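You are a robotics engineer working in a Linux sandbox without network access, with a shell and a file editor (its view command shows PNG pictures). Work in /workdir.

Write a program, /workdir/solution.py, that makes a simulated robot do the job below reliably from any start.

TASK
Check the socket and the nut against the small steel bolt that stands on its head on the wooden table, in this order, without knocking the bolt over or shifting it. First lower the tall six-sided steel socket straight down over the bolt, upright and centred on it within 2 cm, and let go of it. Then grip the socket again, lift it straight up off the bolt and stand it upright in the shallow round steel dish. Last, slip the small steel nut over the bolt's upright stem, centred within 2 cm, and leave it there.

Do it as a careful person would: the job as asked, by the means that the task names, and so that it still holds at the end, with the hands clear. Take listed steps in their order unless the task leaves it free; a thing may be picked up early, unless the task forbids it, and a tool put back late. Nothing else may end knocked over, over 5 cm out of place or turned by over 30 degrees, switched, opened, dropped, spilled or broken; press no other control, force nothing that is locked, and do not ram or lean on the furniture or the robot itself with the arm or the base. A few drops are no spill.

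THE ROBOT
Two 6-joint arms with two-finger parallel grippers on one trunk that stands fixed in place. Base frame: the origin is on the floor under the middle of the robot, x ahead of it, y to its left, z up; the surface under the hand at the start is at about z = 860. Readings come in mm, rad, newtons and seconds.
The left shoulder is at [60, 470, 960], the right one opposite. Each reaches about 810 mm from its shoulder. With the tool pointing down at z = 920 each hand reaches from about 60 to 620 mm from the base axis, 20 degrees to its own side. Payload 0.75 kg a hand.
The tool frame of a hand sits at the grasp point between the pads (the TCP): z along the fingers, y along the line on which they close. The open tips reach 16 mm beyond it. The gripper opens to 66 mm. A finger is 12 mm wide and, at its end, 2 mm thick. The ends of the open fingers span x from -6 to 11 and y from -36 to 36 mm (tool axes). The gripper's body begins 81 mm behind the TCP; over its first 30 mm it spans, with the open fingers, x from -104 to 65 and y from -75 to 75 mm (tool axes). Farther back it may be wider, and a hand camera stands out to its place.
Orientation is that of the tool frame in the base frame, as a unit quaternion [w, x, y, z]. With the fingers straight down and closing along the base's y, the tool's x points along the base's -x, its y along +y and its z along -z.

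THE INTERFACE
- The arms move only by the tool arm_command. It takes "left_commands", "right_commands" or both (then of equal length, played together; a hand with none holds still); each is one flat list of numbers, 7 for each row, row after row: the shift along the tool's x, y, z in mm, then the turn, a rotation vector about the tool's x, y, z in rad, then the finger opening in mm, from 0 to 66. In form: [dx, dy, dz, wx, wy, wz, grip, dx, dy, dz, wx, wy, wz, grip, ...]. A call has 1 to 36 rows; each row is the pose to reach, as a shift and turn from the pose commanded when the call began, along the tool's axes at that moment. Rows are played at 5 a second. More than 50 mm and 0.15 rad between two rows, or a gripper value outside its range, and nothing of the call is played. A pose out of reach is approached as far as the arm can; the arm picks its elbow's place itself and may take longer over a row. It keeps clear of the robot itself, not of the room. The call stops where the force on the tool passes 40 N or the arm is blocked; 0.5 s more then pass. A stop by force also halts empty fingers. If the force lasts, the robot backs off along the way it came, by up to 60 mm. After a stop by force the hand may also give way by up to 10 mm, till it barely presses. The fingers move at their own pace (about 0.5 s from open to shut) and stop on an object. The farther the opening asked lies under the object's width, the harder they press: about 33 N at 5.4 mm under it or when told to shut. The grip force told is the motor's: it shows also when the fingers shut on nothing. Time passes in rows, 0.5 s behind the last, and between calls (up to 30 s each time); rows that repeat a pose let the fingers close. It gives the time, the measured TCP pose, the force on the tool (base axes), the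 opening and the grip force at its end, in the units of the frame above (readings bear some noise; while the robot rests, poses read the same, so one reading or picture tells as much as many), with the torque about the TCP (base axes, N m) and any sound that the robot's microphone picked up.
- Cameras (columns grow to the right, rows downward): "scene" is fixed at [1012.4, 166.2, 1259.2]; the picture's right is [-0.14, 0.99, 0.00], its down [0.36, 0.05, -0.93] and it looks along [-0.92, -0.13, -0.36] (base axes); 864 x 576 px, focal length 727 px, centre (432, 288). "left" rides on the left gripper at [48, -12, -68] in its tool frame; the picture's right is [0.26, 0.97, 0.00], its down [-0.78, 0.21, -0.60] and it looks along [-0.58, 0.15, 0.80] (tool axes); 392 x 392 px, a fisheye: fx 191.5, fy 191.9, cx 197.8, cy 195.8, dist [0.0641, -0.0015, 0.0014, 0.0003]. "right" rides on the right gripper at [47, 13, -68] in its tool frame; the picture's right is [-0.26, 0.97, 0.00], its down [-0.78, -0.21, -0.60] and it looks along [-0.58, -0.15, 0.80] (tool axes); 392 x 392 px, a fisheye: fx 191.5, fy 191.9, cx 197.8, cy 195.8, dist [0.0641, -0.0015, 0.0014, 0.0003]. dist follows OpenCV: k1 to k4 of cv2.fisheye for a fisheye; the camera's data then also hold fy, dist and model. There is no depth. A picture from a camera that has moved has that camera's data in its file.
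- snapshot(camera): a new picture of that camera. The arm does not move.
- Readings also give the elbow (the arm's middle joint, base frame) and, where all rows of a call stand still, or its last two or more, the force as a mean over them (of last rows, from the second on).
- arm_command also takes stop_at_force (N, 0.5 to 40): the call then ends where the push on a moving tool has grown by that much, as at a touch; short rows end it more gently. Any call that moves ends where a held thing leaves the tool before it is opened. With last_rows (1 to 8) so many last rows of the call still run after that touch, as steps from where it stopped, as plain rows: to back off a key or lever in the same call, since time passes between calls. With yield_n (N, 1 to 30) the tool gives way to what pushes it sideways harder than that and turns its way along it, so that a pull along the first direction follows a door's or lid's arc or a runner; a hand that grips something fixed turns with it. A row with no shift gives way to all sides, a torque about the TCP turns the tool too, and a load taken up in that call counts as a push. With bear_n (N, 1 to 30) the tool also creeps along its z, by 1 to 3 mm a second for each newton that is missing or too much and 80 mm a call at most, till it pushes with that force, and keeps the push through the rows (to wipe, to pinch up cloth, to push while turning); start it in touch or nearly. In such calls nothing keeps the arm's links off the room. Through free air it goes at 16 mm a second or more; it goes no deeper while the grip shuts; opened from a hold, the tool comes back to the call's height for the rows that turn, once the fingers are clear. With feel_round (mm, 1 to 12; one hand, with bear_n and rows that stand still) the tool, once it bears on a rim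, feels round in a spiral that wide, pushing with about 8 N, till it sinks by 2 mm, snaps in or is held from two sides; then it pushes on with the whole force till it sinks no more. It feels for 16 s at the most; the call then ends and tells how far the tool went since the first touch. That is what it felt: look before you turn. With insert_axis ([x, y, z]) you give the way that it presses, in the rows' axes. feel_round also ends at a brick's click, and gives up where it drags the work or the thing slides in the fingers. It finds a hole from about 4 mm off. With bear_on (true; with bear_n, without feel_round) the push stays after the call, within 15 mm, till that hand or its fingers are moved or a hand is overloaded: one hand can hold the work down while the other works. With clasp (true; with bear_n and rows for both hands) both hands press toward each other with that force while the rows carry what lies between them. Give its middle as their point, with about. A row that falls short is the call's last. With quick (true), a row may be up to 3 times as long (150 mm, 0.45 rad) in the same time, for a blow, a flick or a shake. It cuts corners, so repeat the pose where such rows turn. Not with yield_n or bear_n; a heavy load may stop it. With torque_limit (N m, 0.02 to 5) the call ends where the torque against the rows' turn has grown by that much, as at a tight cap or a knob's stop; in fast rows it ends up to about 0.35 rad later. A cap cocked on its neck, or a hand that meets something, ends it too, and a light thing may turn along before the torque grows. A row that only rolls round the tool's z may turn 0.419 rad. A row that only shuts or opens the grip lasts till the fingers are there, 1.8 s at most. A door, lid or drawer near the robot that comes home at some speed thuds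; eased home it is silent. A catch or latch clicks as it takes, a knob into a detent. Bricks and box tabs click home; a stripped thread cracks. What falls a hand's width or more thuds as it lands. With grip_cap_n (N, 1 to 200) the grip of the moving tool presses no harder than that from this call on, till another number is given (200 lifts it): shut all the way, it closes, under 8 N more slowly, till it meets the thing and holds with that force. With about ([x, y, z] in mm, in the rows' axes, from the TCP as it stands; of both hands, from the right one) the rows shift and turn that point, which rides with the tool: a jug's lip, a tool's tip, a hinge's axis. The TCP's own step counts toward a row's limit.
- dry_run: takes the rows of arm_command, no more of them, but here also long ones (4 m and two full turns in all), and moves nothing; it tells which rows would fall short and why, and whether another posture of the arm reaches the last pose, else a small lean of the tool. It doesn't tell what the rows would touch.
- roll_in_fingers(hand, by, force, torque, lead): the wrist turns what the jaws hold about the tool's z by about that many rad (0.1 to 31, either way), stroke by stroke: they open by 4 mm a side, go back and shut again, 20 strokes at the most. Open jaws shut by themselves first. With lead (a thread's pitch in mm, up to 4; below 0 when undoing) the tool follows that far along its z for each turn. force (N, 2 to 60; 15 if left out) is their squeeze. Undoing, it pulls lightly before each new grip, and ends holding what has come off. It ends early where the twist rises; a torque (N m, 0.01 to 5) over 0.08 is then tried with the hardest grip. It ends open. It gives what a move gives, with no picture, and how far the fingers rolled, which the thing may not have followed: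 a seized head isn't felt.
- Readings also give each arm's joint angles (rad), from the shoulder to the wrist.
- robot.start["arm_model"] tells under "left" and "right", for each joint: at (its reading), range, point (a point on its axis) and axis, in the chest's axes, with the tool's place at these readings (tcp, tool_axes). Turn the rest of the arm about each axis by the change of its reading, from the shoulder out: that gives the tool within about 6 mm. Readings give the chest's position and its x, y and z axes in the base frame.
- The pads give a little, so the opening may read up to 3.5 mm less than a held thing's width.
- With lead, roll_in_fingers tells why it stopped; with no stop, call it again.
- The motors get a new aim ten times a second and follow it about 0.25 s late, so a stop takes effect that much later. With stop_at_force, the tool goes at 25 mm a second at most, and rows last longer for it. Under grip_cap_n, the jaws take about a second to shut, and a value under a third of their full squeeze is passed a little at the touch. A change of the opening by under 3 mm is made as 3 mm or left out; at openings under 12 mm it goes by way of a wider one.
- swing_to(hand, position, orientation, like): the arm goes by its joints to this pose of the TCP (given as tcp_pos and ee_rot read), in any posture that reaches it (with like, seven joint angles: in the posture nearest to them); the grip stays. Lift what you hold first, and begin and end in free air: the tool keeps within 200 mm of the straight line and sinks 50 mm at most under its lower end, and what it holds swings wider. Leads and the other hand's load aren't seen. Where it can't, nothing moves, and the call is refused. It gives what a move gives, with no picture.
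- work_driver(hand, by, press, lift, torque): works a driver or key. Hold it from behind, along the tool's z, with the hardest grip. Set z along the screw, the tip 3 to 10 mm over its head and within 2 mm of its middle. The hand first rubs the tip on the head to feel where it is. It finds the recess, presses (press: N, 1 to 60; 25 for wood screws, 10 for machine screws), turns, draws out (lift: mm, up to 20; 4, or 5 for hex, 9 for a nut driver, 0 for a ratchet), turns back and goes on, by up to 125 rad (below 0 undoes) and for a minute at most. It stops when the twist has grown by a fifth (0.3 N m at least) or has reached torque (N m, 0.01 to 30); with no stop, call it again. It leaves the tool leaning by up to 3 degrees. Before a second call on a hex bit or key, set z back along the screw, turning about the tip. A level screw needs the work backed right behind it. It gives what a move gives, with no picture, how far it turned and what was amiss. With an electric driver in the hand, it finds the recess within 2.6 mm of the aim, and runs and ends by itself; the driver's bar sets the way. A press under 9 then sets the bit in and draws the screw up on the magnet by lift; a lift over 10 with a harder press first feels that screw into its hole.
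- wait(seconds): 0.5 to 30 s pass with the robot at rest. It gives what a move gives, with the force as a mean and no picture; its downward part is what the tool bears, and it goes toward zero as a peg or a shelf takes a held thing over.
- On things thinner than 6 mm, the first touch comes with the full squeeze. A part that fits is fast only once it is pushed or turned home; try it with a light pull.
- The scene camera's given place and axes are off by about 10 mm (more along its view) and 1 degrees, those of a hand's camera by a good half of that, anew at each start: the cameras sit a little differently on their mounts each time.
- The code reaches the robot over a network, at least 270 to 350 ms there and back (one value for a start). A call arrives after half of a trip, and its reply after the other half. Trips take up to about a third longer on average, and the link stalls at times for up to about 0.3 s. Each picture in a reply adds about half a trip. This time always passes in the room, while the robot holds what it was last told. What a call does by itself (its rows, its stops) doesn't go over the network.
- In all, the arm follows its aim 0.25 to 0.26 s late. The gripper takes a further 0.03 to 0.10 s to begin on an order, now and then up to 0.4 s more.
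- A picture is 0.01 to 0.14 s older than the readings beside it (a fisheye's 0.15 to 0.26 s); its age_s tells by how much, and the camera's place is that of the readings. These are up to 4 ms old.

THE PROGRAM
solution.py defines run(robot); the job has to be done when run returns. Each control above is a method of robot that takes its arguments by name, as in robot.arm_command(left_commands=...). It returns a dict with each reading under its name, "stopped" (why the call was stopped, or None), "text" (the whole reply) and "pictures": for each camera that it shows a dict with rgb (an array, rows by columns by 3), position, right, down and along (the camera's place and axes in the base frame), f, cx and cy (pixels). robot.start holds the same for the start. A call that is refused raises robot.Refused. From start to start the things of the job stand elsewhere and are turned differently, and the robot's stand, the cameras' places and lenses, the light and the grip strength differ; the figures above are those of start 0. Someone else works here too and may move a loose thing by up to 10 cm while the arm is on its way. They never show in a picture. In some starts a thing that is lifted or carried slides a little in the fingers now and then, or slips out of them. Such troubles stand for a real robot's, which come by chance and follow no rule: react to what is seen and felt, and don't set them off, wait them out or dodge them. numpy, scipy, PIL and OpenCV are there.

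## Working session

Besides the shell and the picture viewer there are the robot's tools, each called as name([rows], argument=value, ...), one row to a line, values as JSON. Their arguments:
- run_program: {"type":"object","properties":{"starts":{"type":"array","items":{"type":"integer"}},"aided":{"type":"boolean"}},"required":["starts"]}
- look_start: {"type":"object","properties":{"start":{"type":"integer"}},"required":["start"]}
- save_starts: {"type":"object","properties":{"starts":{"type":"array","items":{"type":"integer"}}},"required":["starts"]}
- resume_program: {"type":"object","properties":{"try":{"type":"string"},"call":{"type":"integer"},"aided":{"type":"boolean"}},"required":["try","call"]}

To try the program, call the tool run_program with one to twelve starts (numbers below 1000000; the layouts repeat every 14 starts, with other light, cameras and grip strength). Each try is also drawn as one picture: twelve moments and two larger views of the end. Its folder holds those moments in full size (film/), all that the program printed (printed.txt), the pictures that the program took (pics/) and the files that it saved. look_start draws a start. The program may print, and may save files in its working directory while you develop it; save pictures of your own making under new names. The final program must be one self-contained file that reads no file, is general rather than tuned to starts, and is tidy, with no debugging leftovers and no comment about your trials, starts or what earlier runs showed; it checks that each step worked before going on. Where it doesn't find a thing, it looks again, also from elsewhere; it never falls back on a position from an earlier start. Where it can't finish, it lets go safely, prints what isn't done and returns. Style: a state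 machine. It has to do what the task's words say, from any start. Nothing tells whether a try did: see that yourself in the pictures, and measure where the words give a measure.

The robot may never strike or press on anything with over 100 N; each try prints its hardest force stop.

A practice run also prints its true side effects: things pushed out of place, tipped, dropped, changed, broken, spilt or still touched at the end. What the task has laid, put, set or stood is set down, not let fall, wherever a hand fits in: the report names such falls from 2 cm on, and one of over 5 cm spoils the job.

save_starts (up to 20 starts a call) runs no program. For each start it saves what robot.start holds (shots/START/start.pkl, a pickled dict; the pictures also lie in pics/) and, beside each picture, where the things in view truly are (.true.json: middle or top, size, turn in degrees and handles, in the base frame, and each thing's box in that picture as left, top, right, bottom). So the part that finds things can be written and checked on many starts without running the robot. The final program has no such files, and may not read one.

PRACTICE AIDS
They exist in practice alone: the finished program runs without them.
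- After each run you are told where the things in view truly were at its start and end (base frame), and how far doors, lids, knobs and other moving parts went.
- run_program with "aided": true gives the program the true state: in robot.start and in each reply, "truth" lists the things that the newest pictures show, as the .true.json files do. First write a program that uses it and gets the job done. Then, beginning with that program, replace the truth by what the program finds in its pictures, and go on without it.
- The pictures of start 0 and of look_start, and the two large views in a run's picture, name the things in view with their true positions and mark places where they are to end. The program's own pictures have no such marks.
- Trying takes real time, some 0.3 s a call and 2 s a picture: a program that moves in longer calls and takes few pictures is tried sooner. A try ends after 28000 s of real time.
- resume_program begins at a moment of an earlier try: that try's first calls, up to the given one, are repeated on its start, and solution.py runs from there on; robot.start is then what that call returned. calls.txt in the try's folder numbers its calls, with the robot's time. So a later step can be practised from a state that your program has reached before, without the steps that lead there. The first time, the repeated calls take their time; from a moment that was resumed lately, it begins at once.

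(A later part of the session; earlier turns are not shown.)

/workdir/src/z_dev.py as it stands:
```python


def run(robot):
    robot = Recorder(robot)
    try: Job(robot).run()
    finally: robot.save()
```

```bash
cd /workdir; cat build.sh
```

```text
# sh build.sh -> dev build (logs); sh build.sh final -> clean build
if [ "$1" = final ]; then cat src/0_head.py src/a_geom.py src/a_gfit.py src/b_survey.py src/c_*.py src/d_arm.py src/e_hand.py src/f_job.py | grep -vE '^ *note(_state)?\(' > solution.py
else cat src/a_geom.py src/a_gfit.py src/b_survey.py src/c_*.py src/d_arm.py src/rec.py src/e_hand.py src/f_job.py src/z_dev.py > solution.py; fi
python -c "import ast;ast.parse(open('solution.py').read())"
```

```bash
cd /workdir; cat src/d_arm.py; head -5 runs/035_start132/calls.txt; wc -l runs/035_start132/calls.txt
```

```text
# ---------------------------------------------------------------- moving one arm

class Trouble(Exception):
    """A step did not work."""


class Slipped(Trouble):
    """The held thing has left the fingers."""


class Lost(Trouble):
    """A thing is not seen where it should be."""

    def __init__(self, shape):
        super().__init__(f"the {shape.name} is not seen where it was expected")


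class OutOfReach(Trouble):
    """This arm cannot do it."""


class Arm:
    """Moves one hand to true poses over the table.

    Friction makes each joint rest up to `play` short of its aim, about a mean `lag`.
    Both are tracked from the readings and put onto the aims beforehand."""

    PLAY = np.array([2.3, 19.0, 7.0, 1.5, 1.8, 2.3]) / 1000
    LAG = np.array([0.0, -11.0, 2.0, 0.0, -3.0, 0.0]) / 1000
    NOISE = np.array([2.5, 4.0, 5.0, 3.0, 4.0, 3.0]) / 1000          # of the motors' aims, anew at each move

    def __init__(self, robot, hand):
        self.robot, self.hand = robot, hand
        self.kin = Kinematics(robot.start, hand)
        self.survey = Survey(self.kin, robot.start["pictures"][hand])
        self.read(robot.start)
        self.aim, self.grip = self.q.copy(), 66.0
        self.friction = np.column_stack([self.LAG, self.PLAY])
        self.doubt = np.array([np.diag([0.003, play / 4]) ** 2 for play in self.PLAY])

    def read(self, reply):
        w, x, y, z = reply[self.hand + "_ee_rot"]
        tool = Pose(reply[self.hand + "_tcp_pos"], Rotation.from_quat([x, y, z, w]).as_matrix())
        self.q = self.kin.fuse(self.kin.base * tool, np.array(reply[self.hand + "_joint angles"])[JOINTS], 0.0008)
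        self.gap = reply[self.hand + "_finger_gap"]

    def tool(self):
        return self.survey.tool(self.q)

    def angles_for(self, goal, near=None):
        return self.kin.solve(goal, self.q if near is None else near, self.survey.tool)

    def play(self, rows):
        try:
            reply = self.robot.arm_command(**{self.hand + "_commands": [float(v) for v in rows]})
        except self.robot.Refused as refusal:
            raise OutOfReach(f"a move of the {self.hand} arm was refused: {refusal}")
        self.read(reply)
        if reply["stopped"]:
            self.aim = self.q.copy()
            kind = Slipped if "left the tool" in reply["stopped"] else Trouble
            raise kind(f"the {self.hand} arm {reply['stopped']}")

    def send(self, aims):
        """Plays rows that take the motors' aims through these joint angles."""
        start = self.kin.pose(self.aim).inverse()
        rows = []
        for aim in aims:
            step = start * self.kin.pose(aim)
            rows += [*step.p, *turn_vector(step.R), self.grip]
        self.play(rows)
        self.aim = aims[-1]

    def follow(self, path, rest=True, free=True):
        """Takes the joints along the path. In free air it learns their friction from where they end."""
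        lag, play = self.friction.T
        before, aims = self.q, []
        for last, q in zip([before] + path, path):
            side = np.clip((q - last) / (0.08 * play), -1, 1)
            aims.append(q + lag + side * play)
        push = aims[-1]
        self.send(aims + [push] * 2 + [path[-1] + lag] * rest)
        moved = self.q - before
        self.doubt[:, 0, 0] += 0.0004 ** 2 + (0.005 * np.linalg.norm(moved)) ** 2
        for j in np.flatnonzero(free & (abs(side) == 1)):
            row = np.array([1.0, side[j]])
            surprise = push[j] - self.q[j] - row @ self.friction[j]
            if surprise * side[j] > 0 or abs(moved[j]) > 0.15 * play[j]:
                gain = self.doubt[j] @ row / (row @ self.doubt[j] @ row + self.NOISE[j] ** 2)
                self.friction[j] += gain * surprise
                self.doubt[j] -= np.outer(gain, row @ self.doubt[j])
        self.friction[:, 1] = np.clip(self.friction[:, 1], self.PLAY / 3, self.PLAY * 2)

    def travel(self, goal, pace=30.0):
        """Goes to the goal in a straight line, `pace` mm a row, easing in and out."""
        start = self.tool()
        way = goal - start
        count = int(1.5 * max(np.linalg.norm(way[:3]) / pace, np.linalg.norm(way[3:]) / 0.1)) + 1
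        path, q = [], self.q
        for share in np.arange(1, count + 1) / count:
            q = self.angles_for(start + way * share * share * (3 - 2 * share), q)
            if q is None:
                raise OutOfReach(f"the {self.hand} hand cannot reach {goal.p.round()}")
            path.append(q)
        for row in range(0, count, 32):
            self.follow(path[row:row + 32])

    def nudge(self, step, free=True):
        """Turns some joints a little, while friction holds the others."""
        self.follow([self.q + step * min(1.0, 0.03 / (abs(step).max() + 1e-9))], False, free)

    def set_fingers(self, *openings):
        """Takes the fingers through these openings with the arm at rest."""
        self.grip = openings[-1]
        self.play([v for opening in openings for v in (0, 0, 0, 0, 0, 0, opening)])

    def snapshot(self):
        return self.robot.snapshot(camera=self.hand)["pictures"][self.hand]
1 4.0 s arm_command
2 8.0 s arm_command
3 8.4 s snapshot
4 11.9 s arm_command
5 12.2 s snapshot
724 runs/035_start132/calls.txt
```

```bash
cd /workdir && cat src/e_hand.py
```

```text
# ---------------------------------------------------------------- looking, gripping and setting down

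def slab(x, y, z):
    return lattice(np.linspace(-x[0], x[1], 2 + int(sum(x) / 20)), np.linspace(-y, y, 3 + int(y / 10)), [z])


# The undersides of the finger roots, their rail, the camera and the motor housing, in the tool's axes.
HULL = np.vstack([slab((25, 28), 50, -45), slab((20, 20), 75, -81), slab((-42, 66), 26, -64),
                  slab((-50, 66), 26, -95), slab((104, -50), 28, -105)])
SHOULDER, SIDEWAYS = np.array([0, 1, 0, 0, 0, 0]), np.array([1, 0, 0, 0, 1, 0])       # which joints are to move
OPEN = 50.0
MARGIN = 15.0          # room kept under the hand and its load, as the arm may sag by a centimetre in a move
EASY_BEND, LEAST_BEND = 1.05, 0.8          # of the elbow: a straighter arm is unsteady and reads false forces
ENTERED = 3.5          # how deep a thing must have sunk to count as gone in
LOOKALIKES = {BOLT: (SOCKET, NUT, DISH), NUT: (BOLT,)}
LIKELY, SURE = 0.6, 0.67          # evidence that a thing is there


def hull(opening):
    return np.vstack([HULL, slab((6, 11), opening / 2 + 3, 14), slab((14, 18), opening / 2 + 17, -20)])


def flats(pose):
    """The six azimuths at which the fingers close squarely on a six-sided thing."""
    return heading(pose.R[:, 0]) + np.arange(6) * np.pi / 3


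def route(start, goal, step):
    """Poses about `step` mm apart on the straight way from start to goal."""
    way = goal - start
    count = int((across(goal.p, start.p) + 100 * np.linalg.norm(way[3:])) / step) + 2
    return [start + way * share for share in np.linspace(0, 1, count)]


class Hand(Arm):
    """An arm with its camera, what it knows of the table, and the thing it holds."""

    def __init__(self, robot, hand, places, ground):
        super().__init__(robot, hand)
        self.side = np.sign(self.kin.shoulder[1])
        self.places, self.ground = places, ground
        self.load = self.held = self.gripped = None          # the thing, its pose in the hand now and at first
        self.held_seen = 1.0          # the share of the load's outline that the latest view showed
        self.sights = {}          # for each thing, the views in which it was last found
        self.contacts = []          # the heights at which the load met the rim of its target

    def play(self, rows):
        super().play(rows)
        if self.load and self.gap < self.load.width - 4:
            raise Slipped(f"the {self.load.name} has left the fingers")

    # ------------------------------------------------------------ getting about

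    def outward(self, place):
        return heading(place - self.kin.shoulder)

    def bends(self, pose):
        """How far the elbow and the wrist are bent at this pose of the tool; 0 where the arm cannot take it."""
        q = self.kin.solve(pose, [-self.side * self.outward(pose.p), 0.5, 1.5, 0.0, 0.9, 0.0])
        q = np.zeros(6) if q is None else 2 * q - self.survey.true_angles(q)
        return q[2], q[4] * (abs(q[3]) < 2.0 and abs(q[5]) < 2.8)

    def strain(self, poses):
        """The cost of holding the tool at these poses; endless where the elbow or the wrist would be too straight."""
        least = EASY_BEND
        for pose in poses:
            elbow, wrist = self.bends(pose)
            least = min(least, elbow, wrist + 0.55)
            if least < LEAST_BEND:
                return np.inf
        return 3 * (EASY_BEND - least)

    def within_reach(self, pose, bend=LEAST_BEND):
        """The pose, drawn toward the shoulder as far as the elbow needs."""
        inward = unit((self.kin.shoulder - pose.p) * [1, 1, 0])
        for back in range(0, 60 if self.load else 250, 5):
            if self.bends(pose + inward * back)[0] > bend:
                return pose + inward * back
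        raise OutOfReach(f"the {self.hand} hand cannot reach {pose.p.round()}")

    def viewpoint(self, place, azimuth, most_lean=0.75):
        """A pose at the place, or short of it, from which to look down and ahead."""
        lean = min(np.interp(across(place, self.kin.shoulder), [495, 680], [0.15, 0.75]), most_lean)
        return self.within_reach(Pose(place, pointing(azimuth, lean)), EASY_BEND)

    def clearance(self, heights, pose, parts):
        points = pose.outer(parts)
        return points[:, 2] - self.ground.under(heights, points)

    def safe_level(self, heights, pose):
        """How low the tool may be, over this place, with the hand and its load clear of everything."""
        parts = hull(self.gap)
        if self.load:
            parts = np.vstack([parts, self.held.outer(ring(self.load.radius, 0.0, 8))])
        return min(pose.p[2] + MARGIN - self.clearance(heights, pose, parts).min(), TABLE_Z + 200)

    def move_over(self, goal):
        """Goes to the goal over whatever stands on the way. A load is carried no higher than it needs to be."""
        start, heights = self.tool(), self.ground.heights(self.places)
        poses = route(start, goal, 10.0)
        levels = maximum_filter1d([self.safe_level(heights, pose) for pose in poses], 3)
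        if self.load and across(goal.p, start.p) > 80:
            levels = levels.min() + np.ceil((levels - levels.min() - 2) / 8) * 8
            steps = np.flatnonzero(np.diff(levels))
            corners = [(i + (levels[i] > levels[i + 1]), levels[i + k]) for i in steps for k in (0, 1)]
            corners = [(0, levels[0]), *corners, (-1, levels[-1])]
        else:
            corners = [(i, levels.max()) for i in (0, -1) if levels.max() > poses[i].p[2]]
        note("move over", start.p, goal.p, [(int(i), round(z - 860)) for i, z in corners])
        for i, level in corners:
            corner = self.within_reach(poses[i] + UP * (level - poses[i].p[2]))
            if min(np.linalg.norm(corner.p - end.p) for end in (self.tool(), goal)) > 4:
                risen = corner.p[2] - self.tool().p[2]
                self.climb(corner)
                if self.load and risen > 10:
                    self.look_holding()
        self.travel(goal, 12.0 if self.load else 30.0)

    def climb(self, goal, pace=None):
        """Travels to the goal, and on upward while the hand hangs too far under it."""
        for extra in (0, 3, 6, 9):
            self.travel(goal + UP * extra, pace or (12.0 if self.load else 30.0))
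            note("climb", self.tool().p - goal.p)
            if self.tool().p[2] > goal.p[2] - 3.5:
                return
        raise OutOfReach(f"the {self.hand} hand does not get up to {goal.p.round()}")

    def parked(self):
        return Pose([200.0, 330 * self.side, TABLE_Z + 270], pointing(-0.8 * self.side, 0.2))

    def steps_to(self, point, place):
        """The turns of waist, shoulder and wrist that take a point of the tool to the place, and their effects."""
        J = self.kin.jacobian(self.survey.true_angles(self.q), point)[:3]
        step = np.zeros(6)
        step[[0, 1, 4]] = np.linalg.solve(J[:, [0, 1, 4]], place - self.tool().outer(point))
        return step, J * step

    def lower(self, goal, point, within):
        """Brings a point of the tool straight down to the goal. Tells how far above it the point came to rest."""
        stalls, height = 0, self.tool().outer(point)[2] - goal[2]
        for _ in range(30):
            if height < within or stalls == 3:
                break
            drop = min(6.0, max(0.7 * height, 1.5)) + 1.5 * stalls
            self.nudge(self.steps_to(point, goal + UP * (height - drop))[0], free=stalls == 0)
            before, height = height, self.tool().outer(point)[2] - goal[2]
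            stalls = stalls + 1 if height > before - 0.4 else 0
            note("lower", self.tool().outer(point) - goal, drop)
        return height

    def rise(self, by):
        """Goes straight up, the first part without stirring the elbow."""
        start = self.tool()
        self.nudge(self.steps_to(PAD, start.outer(PAD) + UP * min(by, 12.0))[0])
        if self.tool().p[2] < start.p[2] + by - 2:
            self.climb(self.within_reach(start + UP * by, LEAST_BEND - 0.1), 8.0 if self.load else 15.0)
        note("rise", by, self.tool().outer(PAD) - start.outer(PAD))

    # ------------------------------------------------------------ looking

    def look(self, resting=False):
        """Takes and locates a picture, and checks in it how the held thing sits."""
        bodies = [pose.outer(shape.body()) for shape, pose in self.places.items()]
        if self.load:
            bodies.append(self.carried().outer(self.load.body()))
        view = self.survey.add(self.snapshot(), self.q, self.gap, bodies)
        if self.load:
            hold = Hold(self.load, view, self.tool(), self.held)
            floor = self.floor_under(self.carried().p)
            self.held, self.held_seen = (hold.resting(), 1.0) if resting else hold.lifted(floor)
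            view.cover(view.free, self.carried().outer(self.load.body()), 2)
        if self.survey.anchor:
            self.ground.add(view)
        note("look", view.pose.p, view.located)
        return view

    def survey_table(self, again):
        """Looks over this arm's side of the table from above, from other places each time again."""
        views = [self.look()] if across(self.tool().p, self.parked().p) < 50 else []
        for x, y, height in ((290, 200, 230), (290, 110, 210), (310, 10, 210), (420, 30, 210), (440, 150, 210)):
            place = np.array([x + 35 * again, (y - 20 * again) * self.side, TABLE_Z + height])
            self.travel(self.viewpoint(place, self.outward(place) + (0.5 - 0.45 * again) * self.side, 0.5))
            views.append(self.look())
        return views

    def refine(self, shape, views):
        """Measures a thing anew at its known place."""
        self.places[shape] = measure(shape, views, self.places[shape].p, 3.0)[0]
        note("refine", shape.name, len(views), self.places[shape].p)
        return self.places[shape]

    def confirm(self, shape, views):
        """Like refine, and checks that the latest of the views still shows the thing there."""
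        pose = self.refine(shape, views)
        met = measure(shape, views[-1:], pose.p, 0.0)[1]
        clues = [clue for clue, spot in likely_places(shape, views[-1:], pose.p, 25.0) if across(spot, pose.p) < 6]
        note("confirm", shape.name, len(views), pose.p, pose.p * 0, met, np.array(clues))
        if met + max([0.0, *clues]) / 2 < LIKELY:
            raise Lost(shape)
        return pose

    def candidates(self, form, views, middle, reach):
        """Clues and places for a thing, best first, but for the places of other things that could pass for it."""
        others = [(other, self.places[other]) for other in LOOKALIKES.get(form, ()) if other in self.places]
        return [(clue, place) for clue, place in likely_places(form, views, middle, reach)
                if all(across(place, pose.p) > other.radius + 6 for other, pose in others)]

    def spot(self, shape, views, near):
        """Searches as far about `near` as a thing may have been moved. Gives the evidence, its form and its pose."""
        found = [(0.0, shape, standing(near, 0.0))]
        for form in (shape, FALLEN) if shape is SOCKET else (shape,):
            for clue, place in self.candidates(form, views, near, 130.0)[:3] if max(found, key=first)[0] < SURE else []:
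                floor = TABLE_Z if form is DISH else self.floor_under(place)
                pose, met = measure(form, views, np.r_[place[:2], floor], 4.5)
                evidence = (2 * met + np.clip(clue, met - 0.3, 1.0)) / 3 + form.faintness - across(place, near) / 1000
                found.append((evidence, form, pose))
        if shape is NUT and BOLT in self.places and across(near, self.places[BOLT].p) < 30:
            pose, met = measure(SEATED, views, self.places[BOLT].p + UP * BOLT.head, 3.0)
            bare = measure(BOLT, views, self.places[BOLT].p, 3.0)[1]
            note("seated", met, bare)
            found.append(((2 * met + 1) / 3 * (met > bare - 0.05), SEATED, pose))
        best = max(found, key=first)
        note("spot", best[1].name, best[2].p, best[2].p - near, np.array([f[0] for f in found[1:]]), np.array([across(f[2].p, best[2].p) for f in found[1:]]).round())
        return best

    def look_about(self, place, height):
        """Two views of a place, from either side, with the empty hand."""
        azimuth, views = self.outward(place), []
        for aside in (25.0, -25.0):
            pose = self.viewpoint(standing(place, azimuth).outer(np.array([-10.0, aside, height])), azimuth)
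            lift = max(self.safe_level(self.ground.heights(self.places), pose) - pose.p[2], 0.0)
            self.move_over(self.viewpoint(pose.p + UP * lift, azimuth))
            views.append(self.look())
        return views

    def inspect(self, shape):
        """Finds a thing near its last known place, with a second and closer look in case of doubt. Gives its form."""
        for height in (100.0, 70.0):
            near = self.places[shape].p
            self.sights[shape] = self.look_about(near, shape.height / 2 + height)
            evidence, form, pose = self.spot(shape, self.sights[shape], near)
            if evidence > LIKELY - 0.1:
                self.places[shape] = pose
            if evidence > SURE and across(pose.p, near) < 40:
                break
        if evidence < LIKELY:
            del self.places[shape]
            raise Lost(shape)
        self.ground.clear(form, pose)
        return form

    # ------------------------------------------------------------ choosing how to hold a thing

    def any_turn(self, place):
        return self.outward(place) + np.arange(-1.5, 1.6, 0.25)

    def heights_without(self, *shapes):
        """The heights of what stands on the table, but for these things and what shares its place with them."""
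        spots = [self.places[shape].p for shape in shapes]
        return self.ground.heights({shape: pose for shape, pose in self.places.items()
                                    if min(across(pose.p, spot) for spot in spots) > 8})

    def risk(self, heights, pose):
        """How much of the open hand, at this pose, comes near anything that may stand on the table."""
        points = pose.outer(hull(OPEN))
        tops = self.ground.under(heights, points) - TABLE_Z
        depth = np.clip(1.25 - (points[:, 2] - TABLE_Z) / (tops + 1), 0, 0.6)
        return 2.5 * depth[tops > 0].sum() + 10 * (pose.outer(HULL)[:, 2].min() < TABLE_Z + 8)

    def graze(self, shape, pose):
        """How near the fingers come to the bolt as they shut, at this pose, on a thing that stands beside it."""
        if BOLT not in self.places or across(self.places[BOLT].p, self.places[shape].p) < 8:
            return 0.0
        sweep = lattice(np.linspace(-8, 12, 5), np.linspace(shape.width / 2, OPEN / 2 + 8, 6), np.linspace(-20, 15, 8))
        points = self.places[BOLT].inner(pose.outer(np.vstack([sweep, sweep * [1, -1, 1]])))
        room = np.hypot(across(points, 0) - BOLT.tip / 2, np.maximum(points[:, 2] - BOLT.height, 0)).min()
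        return max(10 - room, 0) ** 2 / 3

    def best_turn(self, place, held, azimuths, heights, origin=None, limit=np.inf):
        """The cost and the best of the azimuths for holding a thing at the place, coming from the tool's pose `origin`.
        The cost is `limit` where none is cheaper."""
        poses, best = [standing(place, azimuth) * held.inverse() for azimuth in azimuths], (limit, 0.0)
        costs = [self.risk(heights, pose) + 0.15 * wrap(heading(pose.R[:, 1]) - np.pi / 2 - self.outward(place)) ** 2
                 for pose in poses]
        for cost, azimuth, pose in sorted(zip(costs, azimuths, poses), key=first):
            if cost < best[0]:
                way = route(origin, pose, 50.0)[1:-1] if origin else []
                best = min(best, (cost + self.strain([pose, pose + UP * 50] + [step + UP * 20 for step in way]), azimuth))
        return best

    def plan_grasp(self, shape, target, turns):
        """The cost, azimuth and lean at which a thing is best taken, to go on the target at one of the turns."""
        pose, best = self.places[shape], (np.inf, 0.0, 0.0)
        here, there = self.heights_without(shape), self.heights_without(shape, target)
        for lean, azimuth in product(np.arange(0.2, 1.05, 0.05), flats(pose)):
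            held = shape.grasp(lean)
            origin = standing(pose.p, azimuth) * held.inverse()
            cost = max(lean, 3 * lean - 1.2) + self.graze(shape, origin)
            cost += self.best_turn(pose.p, held, [azimuth], here, limit=best[0])[0]
            if cost < best[0]:
                cost += self.best_turn(self.places[target].p, held, turns, there, origin, best[0])[0]
                best = min(best, (cost, azimuth, lean))
        note("plan", shape.name, best, wrap(best[1] - self.outward(pose.p)), self.hand)
        return best

    # ------------------------------------------------------------ handling

    def pick(self, shape, azimuth, lean):
        """Grips a thing where it stands, looking at it again on the way down."""
        def goal():
            return standing(self.places[shape].p, azimuth) * shape.grasp(lean).inverse()
        self.grip = OPEN
        self.move_over(goal() + UP * (shape.height - shape.grip_height + 30))
        views = list(self.sights[shape])
        for looks in range(3):
            views.append(self.look())
            pose = self.refine(shape, views) if looks else self.confirm(shape, views)
            twist = wrap(flats(pose)[0] - azimuth, np.pi / 3)
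            if looks and abs(twist) < 0.06:
                break
            azimuth += twist
            self.travel(goal() + UP * 12, 8.0)
        self.lower(goal().outer(PAD), PAD, 1.0)
        self.refine(shape, views + [self.look()])
        note("at grasp", goal().inner(self.tool().p), self.tool().p - goal().p)
        self.set_fingers(*shape.width + np.array([14.0, 8.0, 3.0, -2.0, -6.5, -6.5]))
        if not -2.1 < self.gap - shape.width < 0.9:
            raise Trouble(f"the fingers shut to {self.gap} mm and not on the {shape.name}")
        tool, pose = self.tool(), self.places.pop(shape)
        tilt = turn([0.0, np.pi - np.arctan2(-tool.R[2, 0], -tool.R[2, 2]), 0.0]).T
        middle = tool.inner(pose.p + UP * shape.grip_height) * [1, 0, 1]
        self.load, self.held = shape, Pose(middle - tilt[:, 2] * shape.grip_height, tilt)
        self.look(resting=True)
        self.gripped, self.contacts = self.held, []
        note("gripped", self.gap, self.held - shape.grasp(lean))

    def carried(self):
        return self.tool() * self.held

    def holding_at(self, foot, azimuth):
        return standing(foot, azimuth) * self.held.inverse()

    def look_holding(self):
        """Takes a picture, and objects if the load has slid too far to go on with it."""
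        view, moved = self.look(), self.held - self.gripped
        if np.linalg.norm(moved[:3]) > self.load.leeway or np.linalg.norm(moved[3:]) > 0.15:
            raise Trouble(f"the {self.load.name} has slid in the fingers")
        if self.held_seen < 0.55:
            raise Trouble(f"it cannot be seen how the {self.load.name} sits in the fingers")
        return view

    def lift_clear(self):
        """Raises the load straight up till it is clear of whatever stands under it."""
        foot = self.carried().p
        under = [pose.p[2] + shape.height for shape, pose in self.places.items()
                 if across(pose.p, foot) < shape.radius + 15]
        by = max(under + [TABLE_Z]) + MARGIN - foot[2]
        if by > 2:
            self.rise(by)

    def bring_to(self, shape, turns):
        """Carries the load to just over a thing, and measures that from beside it on the way.
        Gives the azimuth, one of the turns, and the views."""
        place, over = self.places[shape].p, UP * (shape.height + MARGIN)
        here, distance, views = self.tool(), across(self.carried().p, place), []
        cost, azimuth = self.best_turn(place, self.held, turns, self.heights_without(shape), here)
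        if cost == np.inf:
            raise OutOfReach(f"the {self.hand} hand cannot take the {self.load.name} to the {shape.name}")
        if distance > shape.radius + 95:
            short = here + (self.holding_at(place, azimuth) - here) * (1 - (shape.radius + 65) / distance)
            level = self.safe_level(self.ground.heights(self.places), short)
            self.move_over(self.within_reach(short + UP * (level - short.p[2])))
            self.look_holding()
        side = np.copysign(1.3, standing(place, azimuth).inner(self.carried().p)[1])
        for offset in ((0.2, side, 0), (0.2, -side, 0), (0.9, -0.4 * side, 0))[:3 if self.load is NUT else 1]:
            foot = standing(place + over, azimuth).outer(self.load.width * np.array(offset))
            self.move_over(self.within_reach(self.holding_at(foot, azimuth)))
            views.append(self.look_holding())
        views = views if self.load is NUT else self.sights.get(shape, []) + views
        self.confirm(shape, views)
        return azimuth, views

    def settle(self, entry, aside, within):
        """Brings the load's foot to hover just over the entry, a little aside of it."""
        foot = self.held.p
        for delays in range(16):
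            step, effects = self.steps_to(foot, entry + aside)
            height, off = self.tool().outer(foot)[2] - entry[2], effects[:2] * SIDEWAYS
            if height < 1.0:
                self.nudge(self.steps_to(foot, entry + UP * (2.5 + delays / 2))[0] * SHOULDER)
            elif height > 6.0 or np.linalg.norm(off.sum(1)) > within * (1 + delays / 5):
                sinking = self.steps_to(foot, entry + UP * 3)[0] * SHOULDER * (height > 6.0)
                self.nudge(step * (np.linalg.norm(off, axis=0) > within / 2) + sinking)
            else:
                return
        raise Trouble(f"the {self.hand} hand does not settle")

    def dip(self, entry):
        """Lets the load sink by the shoulder alone, so that no other joint stirs, for as long as it gains depth.
        Tells how far over the entry it stopped."""
        foot, height, stalls = self.held.p, 1.0, 0
        while stalls < 4 and height > -ENTERED:
            self.nudge(self.steps_to(foot, entry + UP * (min(height, 0) - 2.3 - stalls))[0] * SHOULDER, free=False)
            before, height = height, self.tool().outer(foot)[2] - entry[2]
            on_rim = self.load is NUT and -1.3 < height < 0.6
            stalls += 4 if on_rim else (height > before - 0.5) * (1 if height > 0 else 2)
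            note("dip", (self.carried().inner(entry) * -1), np.degrees(wrap(flats(self.carried())[0] - flats(self.places[BOLT])[0], np.pi / 3)))
        return height

    def gauge(self, error):
        """Puts right the held pose by the error that touch has shown in its height. The camera is sure of
        the direction in which the load lies, so the error is one of distance."""
        ray = self.survey.camera(self.q).p - self.carried().p
        if 0.3 < abs(error) < 1.5:
            shift = self.tool().R.T @ ray * -error / ray[2]
            self.held, self.gripped = self.held + shift, self.gripped + shift
            note("gauge", error, shift)

    def thread(self, entry, within, tries):
        """Dips the load at the entry, each time a little to another side where it meets the rim. Tells if it went in."""
        for _ in range(tries):
            count = len(self.contacts)
            aside = turn(UP * 2.4 * count)[:, 0] * within * np.sqrt(count % 8)
            self.settle(entry, aside, within)
            self.contacts.append(self.dip(entry))
            if self.contacts[-1] <= -ENTERED:
                return True
            if count == 1 and self.load is NUT:
                self.gauge(min(self.contacts) + 0.15)
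        return False

    def release(self):
        shape = self.load
        self.places[shape] = self.carried()
        self.load = None
        self.set_fingers(*shape.width + np.array([-3.0, 0.0, 3.0, 6.5, 12.0, 20.0, 20.0]))
        self.rise(50)

    def floor_under(self, place):
        in_dish = DISH in self.places and across(place, self.places[DISH].p) < DISH.radius
        return TABLE_Z + DISH.floor * in_dish

    def put_aside(self):
        """Sets the load down: where it is if it stands already or is around the bolt, else on an open patch nearby."""
        self.look()
        self.gripped, foot = self.held, self.carried().p
        floor = self.floor_under(foot)
        if self.load is SOCKET and BOLT in self.places and across(foot, self.places[BOLT].p) < 6 and foot[2] < floor + 25:
            foot = np.r_[self.places[BOLT].p[:2], floor + self.lower(self.places[BOLT].p, self.held.p, 1.0)]
        if foot[2] > floor + 2.5:
            self.lift_clear()
            spot, azimuth = self.open_spot()
            self.move_over(self.holding_at(spot + UP * MARGIN, azimuth))
            self.lower(spot, self.held.p, 0.5)
        self.release()

    def open_spot(self):
        """A place with room for the load and the hand, a little nearer to the shoulder, and the azimuth to hold it at."""
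        heights, load, best = self.ground.heights(self.places), self.carried(), (np.inf, None, None)
        near = load.p + 40 * unit((self.kin.shoulder - load.p) * [1, 1, 0])
        for rank, spot in enumerate(self.ground.open_spots(heights, near)[:150]):
            if rank / 60 < best[0]:
                azimuths = [heading(load.R[:, 0]), *self.any_turn(spot)]
                cost, azimuth = self.best_turn(spot, self.held, azimuths, heights, self.tool(), best[0])
                best = min(best, (cost + rank / 60, spot, azimuth), key=first)
        if best[0] == np.inf:
            raise OutOfReach(f"the {self.hand} hand finds no place for the {self.load.name}")
        return best[1:]

    def back_off(self):
        """Opens the empty fingers and takes them straight up, clear of the things of the job."""
        self.set_fingers(OPEN, OPEN)
        if self.tool().p[2] < TABLE_Z + 95:
            self.rise(TABLE_Z + 105 - self.tool().p[2])
```

```bash
cd /workdir && cat src/f_job.py; cat src/0_head.py
```

```text
# ---------------------------------------------------------------- the job

class Step:
    """Puts a thing on a target, to rest at `level`. At the height `entry` the two must line up within `fit`,
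    and where the fit is close, with their six sides parallel."""

    def __init__(self, words, thing, target, level, entry=None, fit=None):
        self.words, self.thing, self.target, self.level, self.entry, self.fit = words, thing, target, level, entry, fit
        self.close = fit is not None and fit < 0.5


STEPS = [Step("lower the socket over the bolt", SOCKET, BOLT, 0.0, BOLT.head, 0.7),
         Step("stand the socket in the dish", SOCKET, DISH, DISH.floor),
         Step("slip the nut over the bolt", NUT, BOLT, BOLT.head, BOLT.height, 0.25)]
THINGS = (DISH, SOCKET, NUT, BOLT)
MOST_TROUBLES, MOST_SURVEYS = 30, 4


class Job:
    """The state machine. Each state does its part, checks it and returns the next state;
    a Trouble raised in any of them leads to `recover`."""

    def __init__(self, robot):
        self.places, self.guesses, self.to_do = {}, {}, list(STEPS)
        self.ground = Ground()
        self.hands = [Hand(robot, hand, self.places, self.ground) for hand in ("right", "left")]
        self.hand = self.unable = self.azimuth = self.views = None
        self.surveys = self.troubles = self.misses = 0

    @property
    def step(self):
        return self.to_do[0]

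    def use(self, hand):
        """Makes this the working hand, with the other one out of the way."""
        if self.hand not in (None, hand):
            self.hand.move_over(self.hand.parked())
        self.hand = hand
        return hand

    def turns(self, hand):
        """The azimuths at which the thing may go on its target."""
        target = self.places[self.step.target]
        return flats(target) if self.step.close else hand.any_turn(target.p)

    def plan(self, hand):
        return hand.plan_grasp(self.step.thing, self.step.target, self.turns(hand))

    def best_hand(self):
        """The hand that does the step most easily; the working one where there is little to choose."""
        ends = np.array([self.places[self.step.thing].p, self.places[self.step.target].p])
        return min(self.hands, key=lambda hand: min(self.plan(hand)[0], 60) + across(ends, hand.kin.shoulder).max() / 500
                   - 0.3 * (hand is self.hand) + 3 * (hand is self.unable))

    def begin(self):
        for hand in self.hands:
            hand.travel(hand.parked())
        return self.survey

    def survey(self):
        """Looks over the whole table, and lists where each missing thing may be."""
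        if self.surveys == MOST_SURVEYS:
            return self.finish
        views = {}
        for hand in self.hands:
            self.use(hand)
            if self.surveys:
                hand.move_over(hand.parked())
            views[hand] = hand.survey_table(self.surveys % 3)
        if not self.surveys:
            self.hand.survey.join(self.hands[0].survey)
            for hand in self.hands:
                for view in views[hand]:
                    self.ground.add(view)
        for shape in [shape for shape in THINGS if shape not in self.places]:
            forms = (shape, FALLEN) if shape is SOCKET and self.surveys else (shape,)
            found = sorted((guess for hand in self.hands for form in forms for guess in
                            hand.candidates(form, views[hand], np.array([450.0, 60 * hand.side]), 290.0)), key=first)
            best = found[-1][1]
            self.guesses[shape] = [best] + [place for _, place in found if across(place, best) > 60][-1:]
            note("guesses", shape.name, np.array(self.guesses[shape])[:, :2].round().tolist(), np.array([f[0] for f in found[:-5:-1]]))
            self.next_guess(shape)
        self.surveys += 1
        return self.find

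    def next_guess(self, shape):
        if shape not in self.places and self.guesses[shape]:
            self.places[shape] = standing(self.guesses[shape].pop(0), 0.0)
        return shape in self.places

    def find(self):
        """Chooses the hand for the step, and has it look closely at the target and the thing."""
        thing, target = self.step.thing, self.step.target
        if not (self.next_guess(thing) and self.next_guess(target)):
            return self.survey
        hand = self.use(self.best_hand())
        if across(self.places[thing].p, self.places[target].p) > 30:
            hand.inspect(target)
            self.guesses[target] = []
        form = hand.inspect(thing)
        self.guesses[thing] = []
        return {SEATED: self.verify, FALLEN: self.finish}.get(form, self.take)

    def take(self):
        hand, step = self.hand, self.step
        if self.best_hand() is not hand:
            self.use(self.best_hand())
            return self.find
        cost, azimuth, lean = self.plan(hand)
        if cost == np.inf:
            raise OutOfReach(f"the {hand.hand} hand cannot take the {step.thing.name} to the {step.target.name}")
        hand.pick(step.thing, azimuth, lean)
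        hand.lift_clear()
        hand.look_holding()
        return self.bring

    def bring(self):
        self.azimuth, self.views = self.hand.bring_to(self.step.target, self.turns(self.hand))
        return self.line_up

    def line_up(self):
        """Centres the thing over the target, and gets it past the place where the two must fit."""
        hand, step = self.hand, self.step
        target = self.places[step.target]
        if step.close:
            twist = np.radians((0, 2, -2)[self.misses % 3])
            self.azimuth += wrap(flats(target)[0] - self.azimuth, np.pi / 3) + twist
        over = step.target.height + MARGIN
        for height in (over,) if step.close else (over, step.level + 13):
            hand.travel(hand.holding_at(target.p + UP * height, self.azimuth), 6.0)
            if step.close:
                hand.lower(target.p + UP * (step.entry + 5), hand.held.p, 2.0)
            hand.look_holding()
            target = hand.confirm(step.target, self.views)
        if step.entry is None or hand.thread(target.p + UP * step.entry, step.fit, 6 if step.close else 3):
            return self.set_down
        self.misses += 1
        hand.lift_clear()
        if self.misses % 3 == 0:
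            raise Trouble(f"the {step.thing.name} does not go over the {step.target.name}")
        return self.bring

    def set_down(self):
        hand, step = self.hand, self.step
        if hand.lower(self.places[step.target].p + UP * step.level, hand.held.p, 0.8) > 3:
            hand.look()
            if hand.lower(self.places[step.target].p + UP * step.level, hand.held.p, 0.8) > 3:
                raise Trouble(f"the {step.thing.name} does not come to rest on the {step.target.name}")
        hand.release()
        return self.verify

    def verify(self):
        """Checks in new pictures that the thing stands upright where it belongs."""
        hand, step = self.hand, self.step
        form = hand.inspect(step.thing)
        off = across(self.places[step.thing].p, self.places[step.target].p)
        if form is not (SEATED if step.thing is NUT else step.thing) or off > (35 if step.target is DISH else 8):
            raise Trouble(f"the {form.name} is {off:.0f} mm off the {step.target.name}")
        print(f"Done: {step.words} ({off:.1f} mm off centre).")
        self.to_do.pop(0)
        self.unable, self.misses = None, 0
        return self.find if self.to_do else self.finish

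    def recover(self):
        """Frees the hand, so that the step can begin again."""
        hand = self.hand
        if hand.load:
            hand.put_aside()
        hand.back_off()
        if self.troubles >= MOST_TROUBLES:
            return self.finish
        return self.find if self.guesses else self.survey

    def finish(self):
        hand = self.hand
        if hand.load:
            hand.lower(np.r_[hand.carried().p[:2], TABLE_Z], hand.held.p, 0.5)
            hand.release()
        hand.back_off()
        hand.move_over(hand.parked())

    def after(self, trouble):
        """The state that follows a trouble."""
        print(f"Trouble: {trouble}.")
        self.hand = hand = self.hand or self.hands[0]
        note("TROUBLE", trouble, hand.tool().p)
        self.troubles += 1
        if isinstance(trouble, Slipped) and hand.load:
            self.places[hand.load] = standing(np.r_[hand.carried().p[:2], TABLE_Z], 0.0)
            hand.load = None
        if isinstance(trouble, OutOfReach):
            self.unable = hand
        if self.troubles > MOST_TROUBLES + 3:
            return None
        return self.recover if self.troubles <= MOST_TROUBLES + 1 else self.finish

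    def run(self):
        state = self.begin
        while state:
            note_state(self, state)
            try:
                state = state()
            except (Trouble, ValueError) as trouble:          # the latter from a fit that has no solution
                state = self.after(trouble)
        for step in self.to_do:
            print(f"Not done: {step.words}.")


def run(robot):
    Job(robot).run()
"""Checks a socket and a nut against a bolt that stands on its head.

The steps: lower the socket over the bolt and let go; stand it in the dish; slip the nut over the bolt.

The arms' readings are too far off for fits of under a millimetre, so each hand camera locates itself from
the grain of the table, and the things are measured by fitting their outlines to its pictures. The same
pictures tell where the table is clear and how a held thing sits in the fingers. Job is the state machine.
Lengths are in mm and angles in rad.
"""
```

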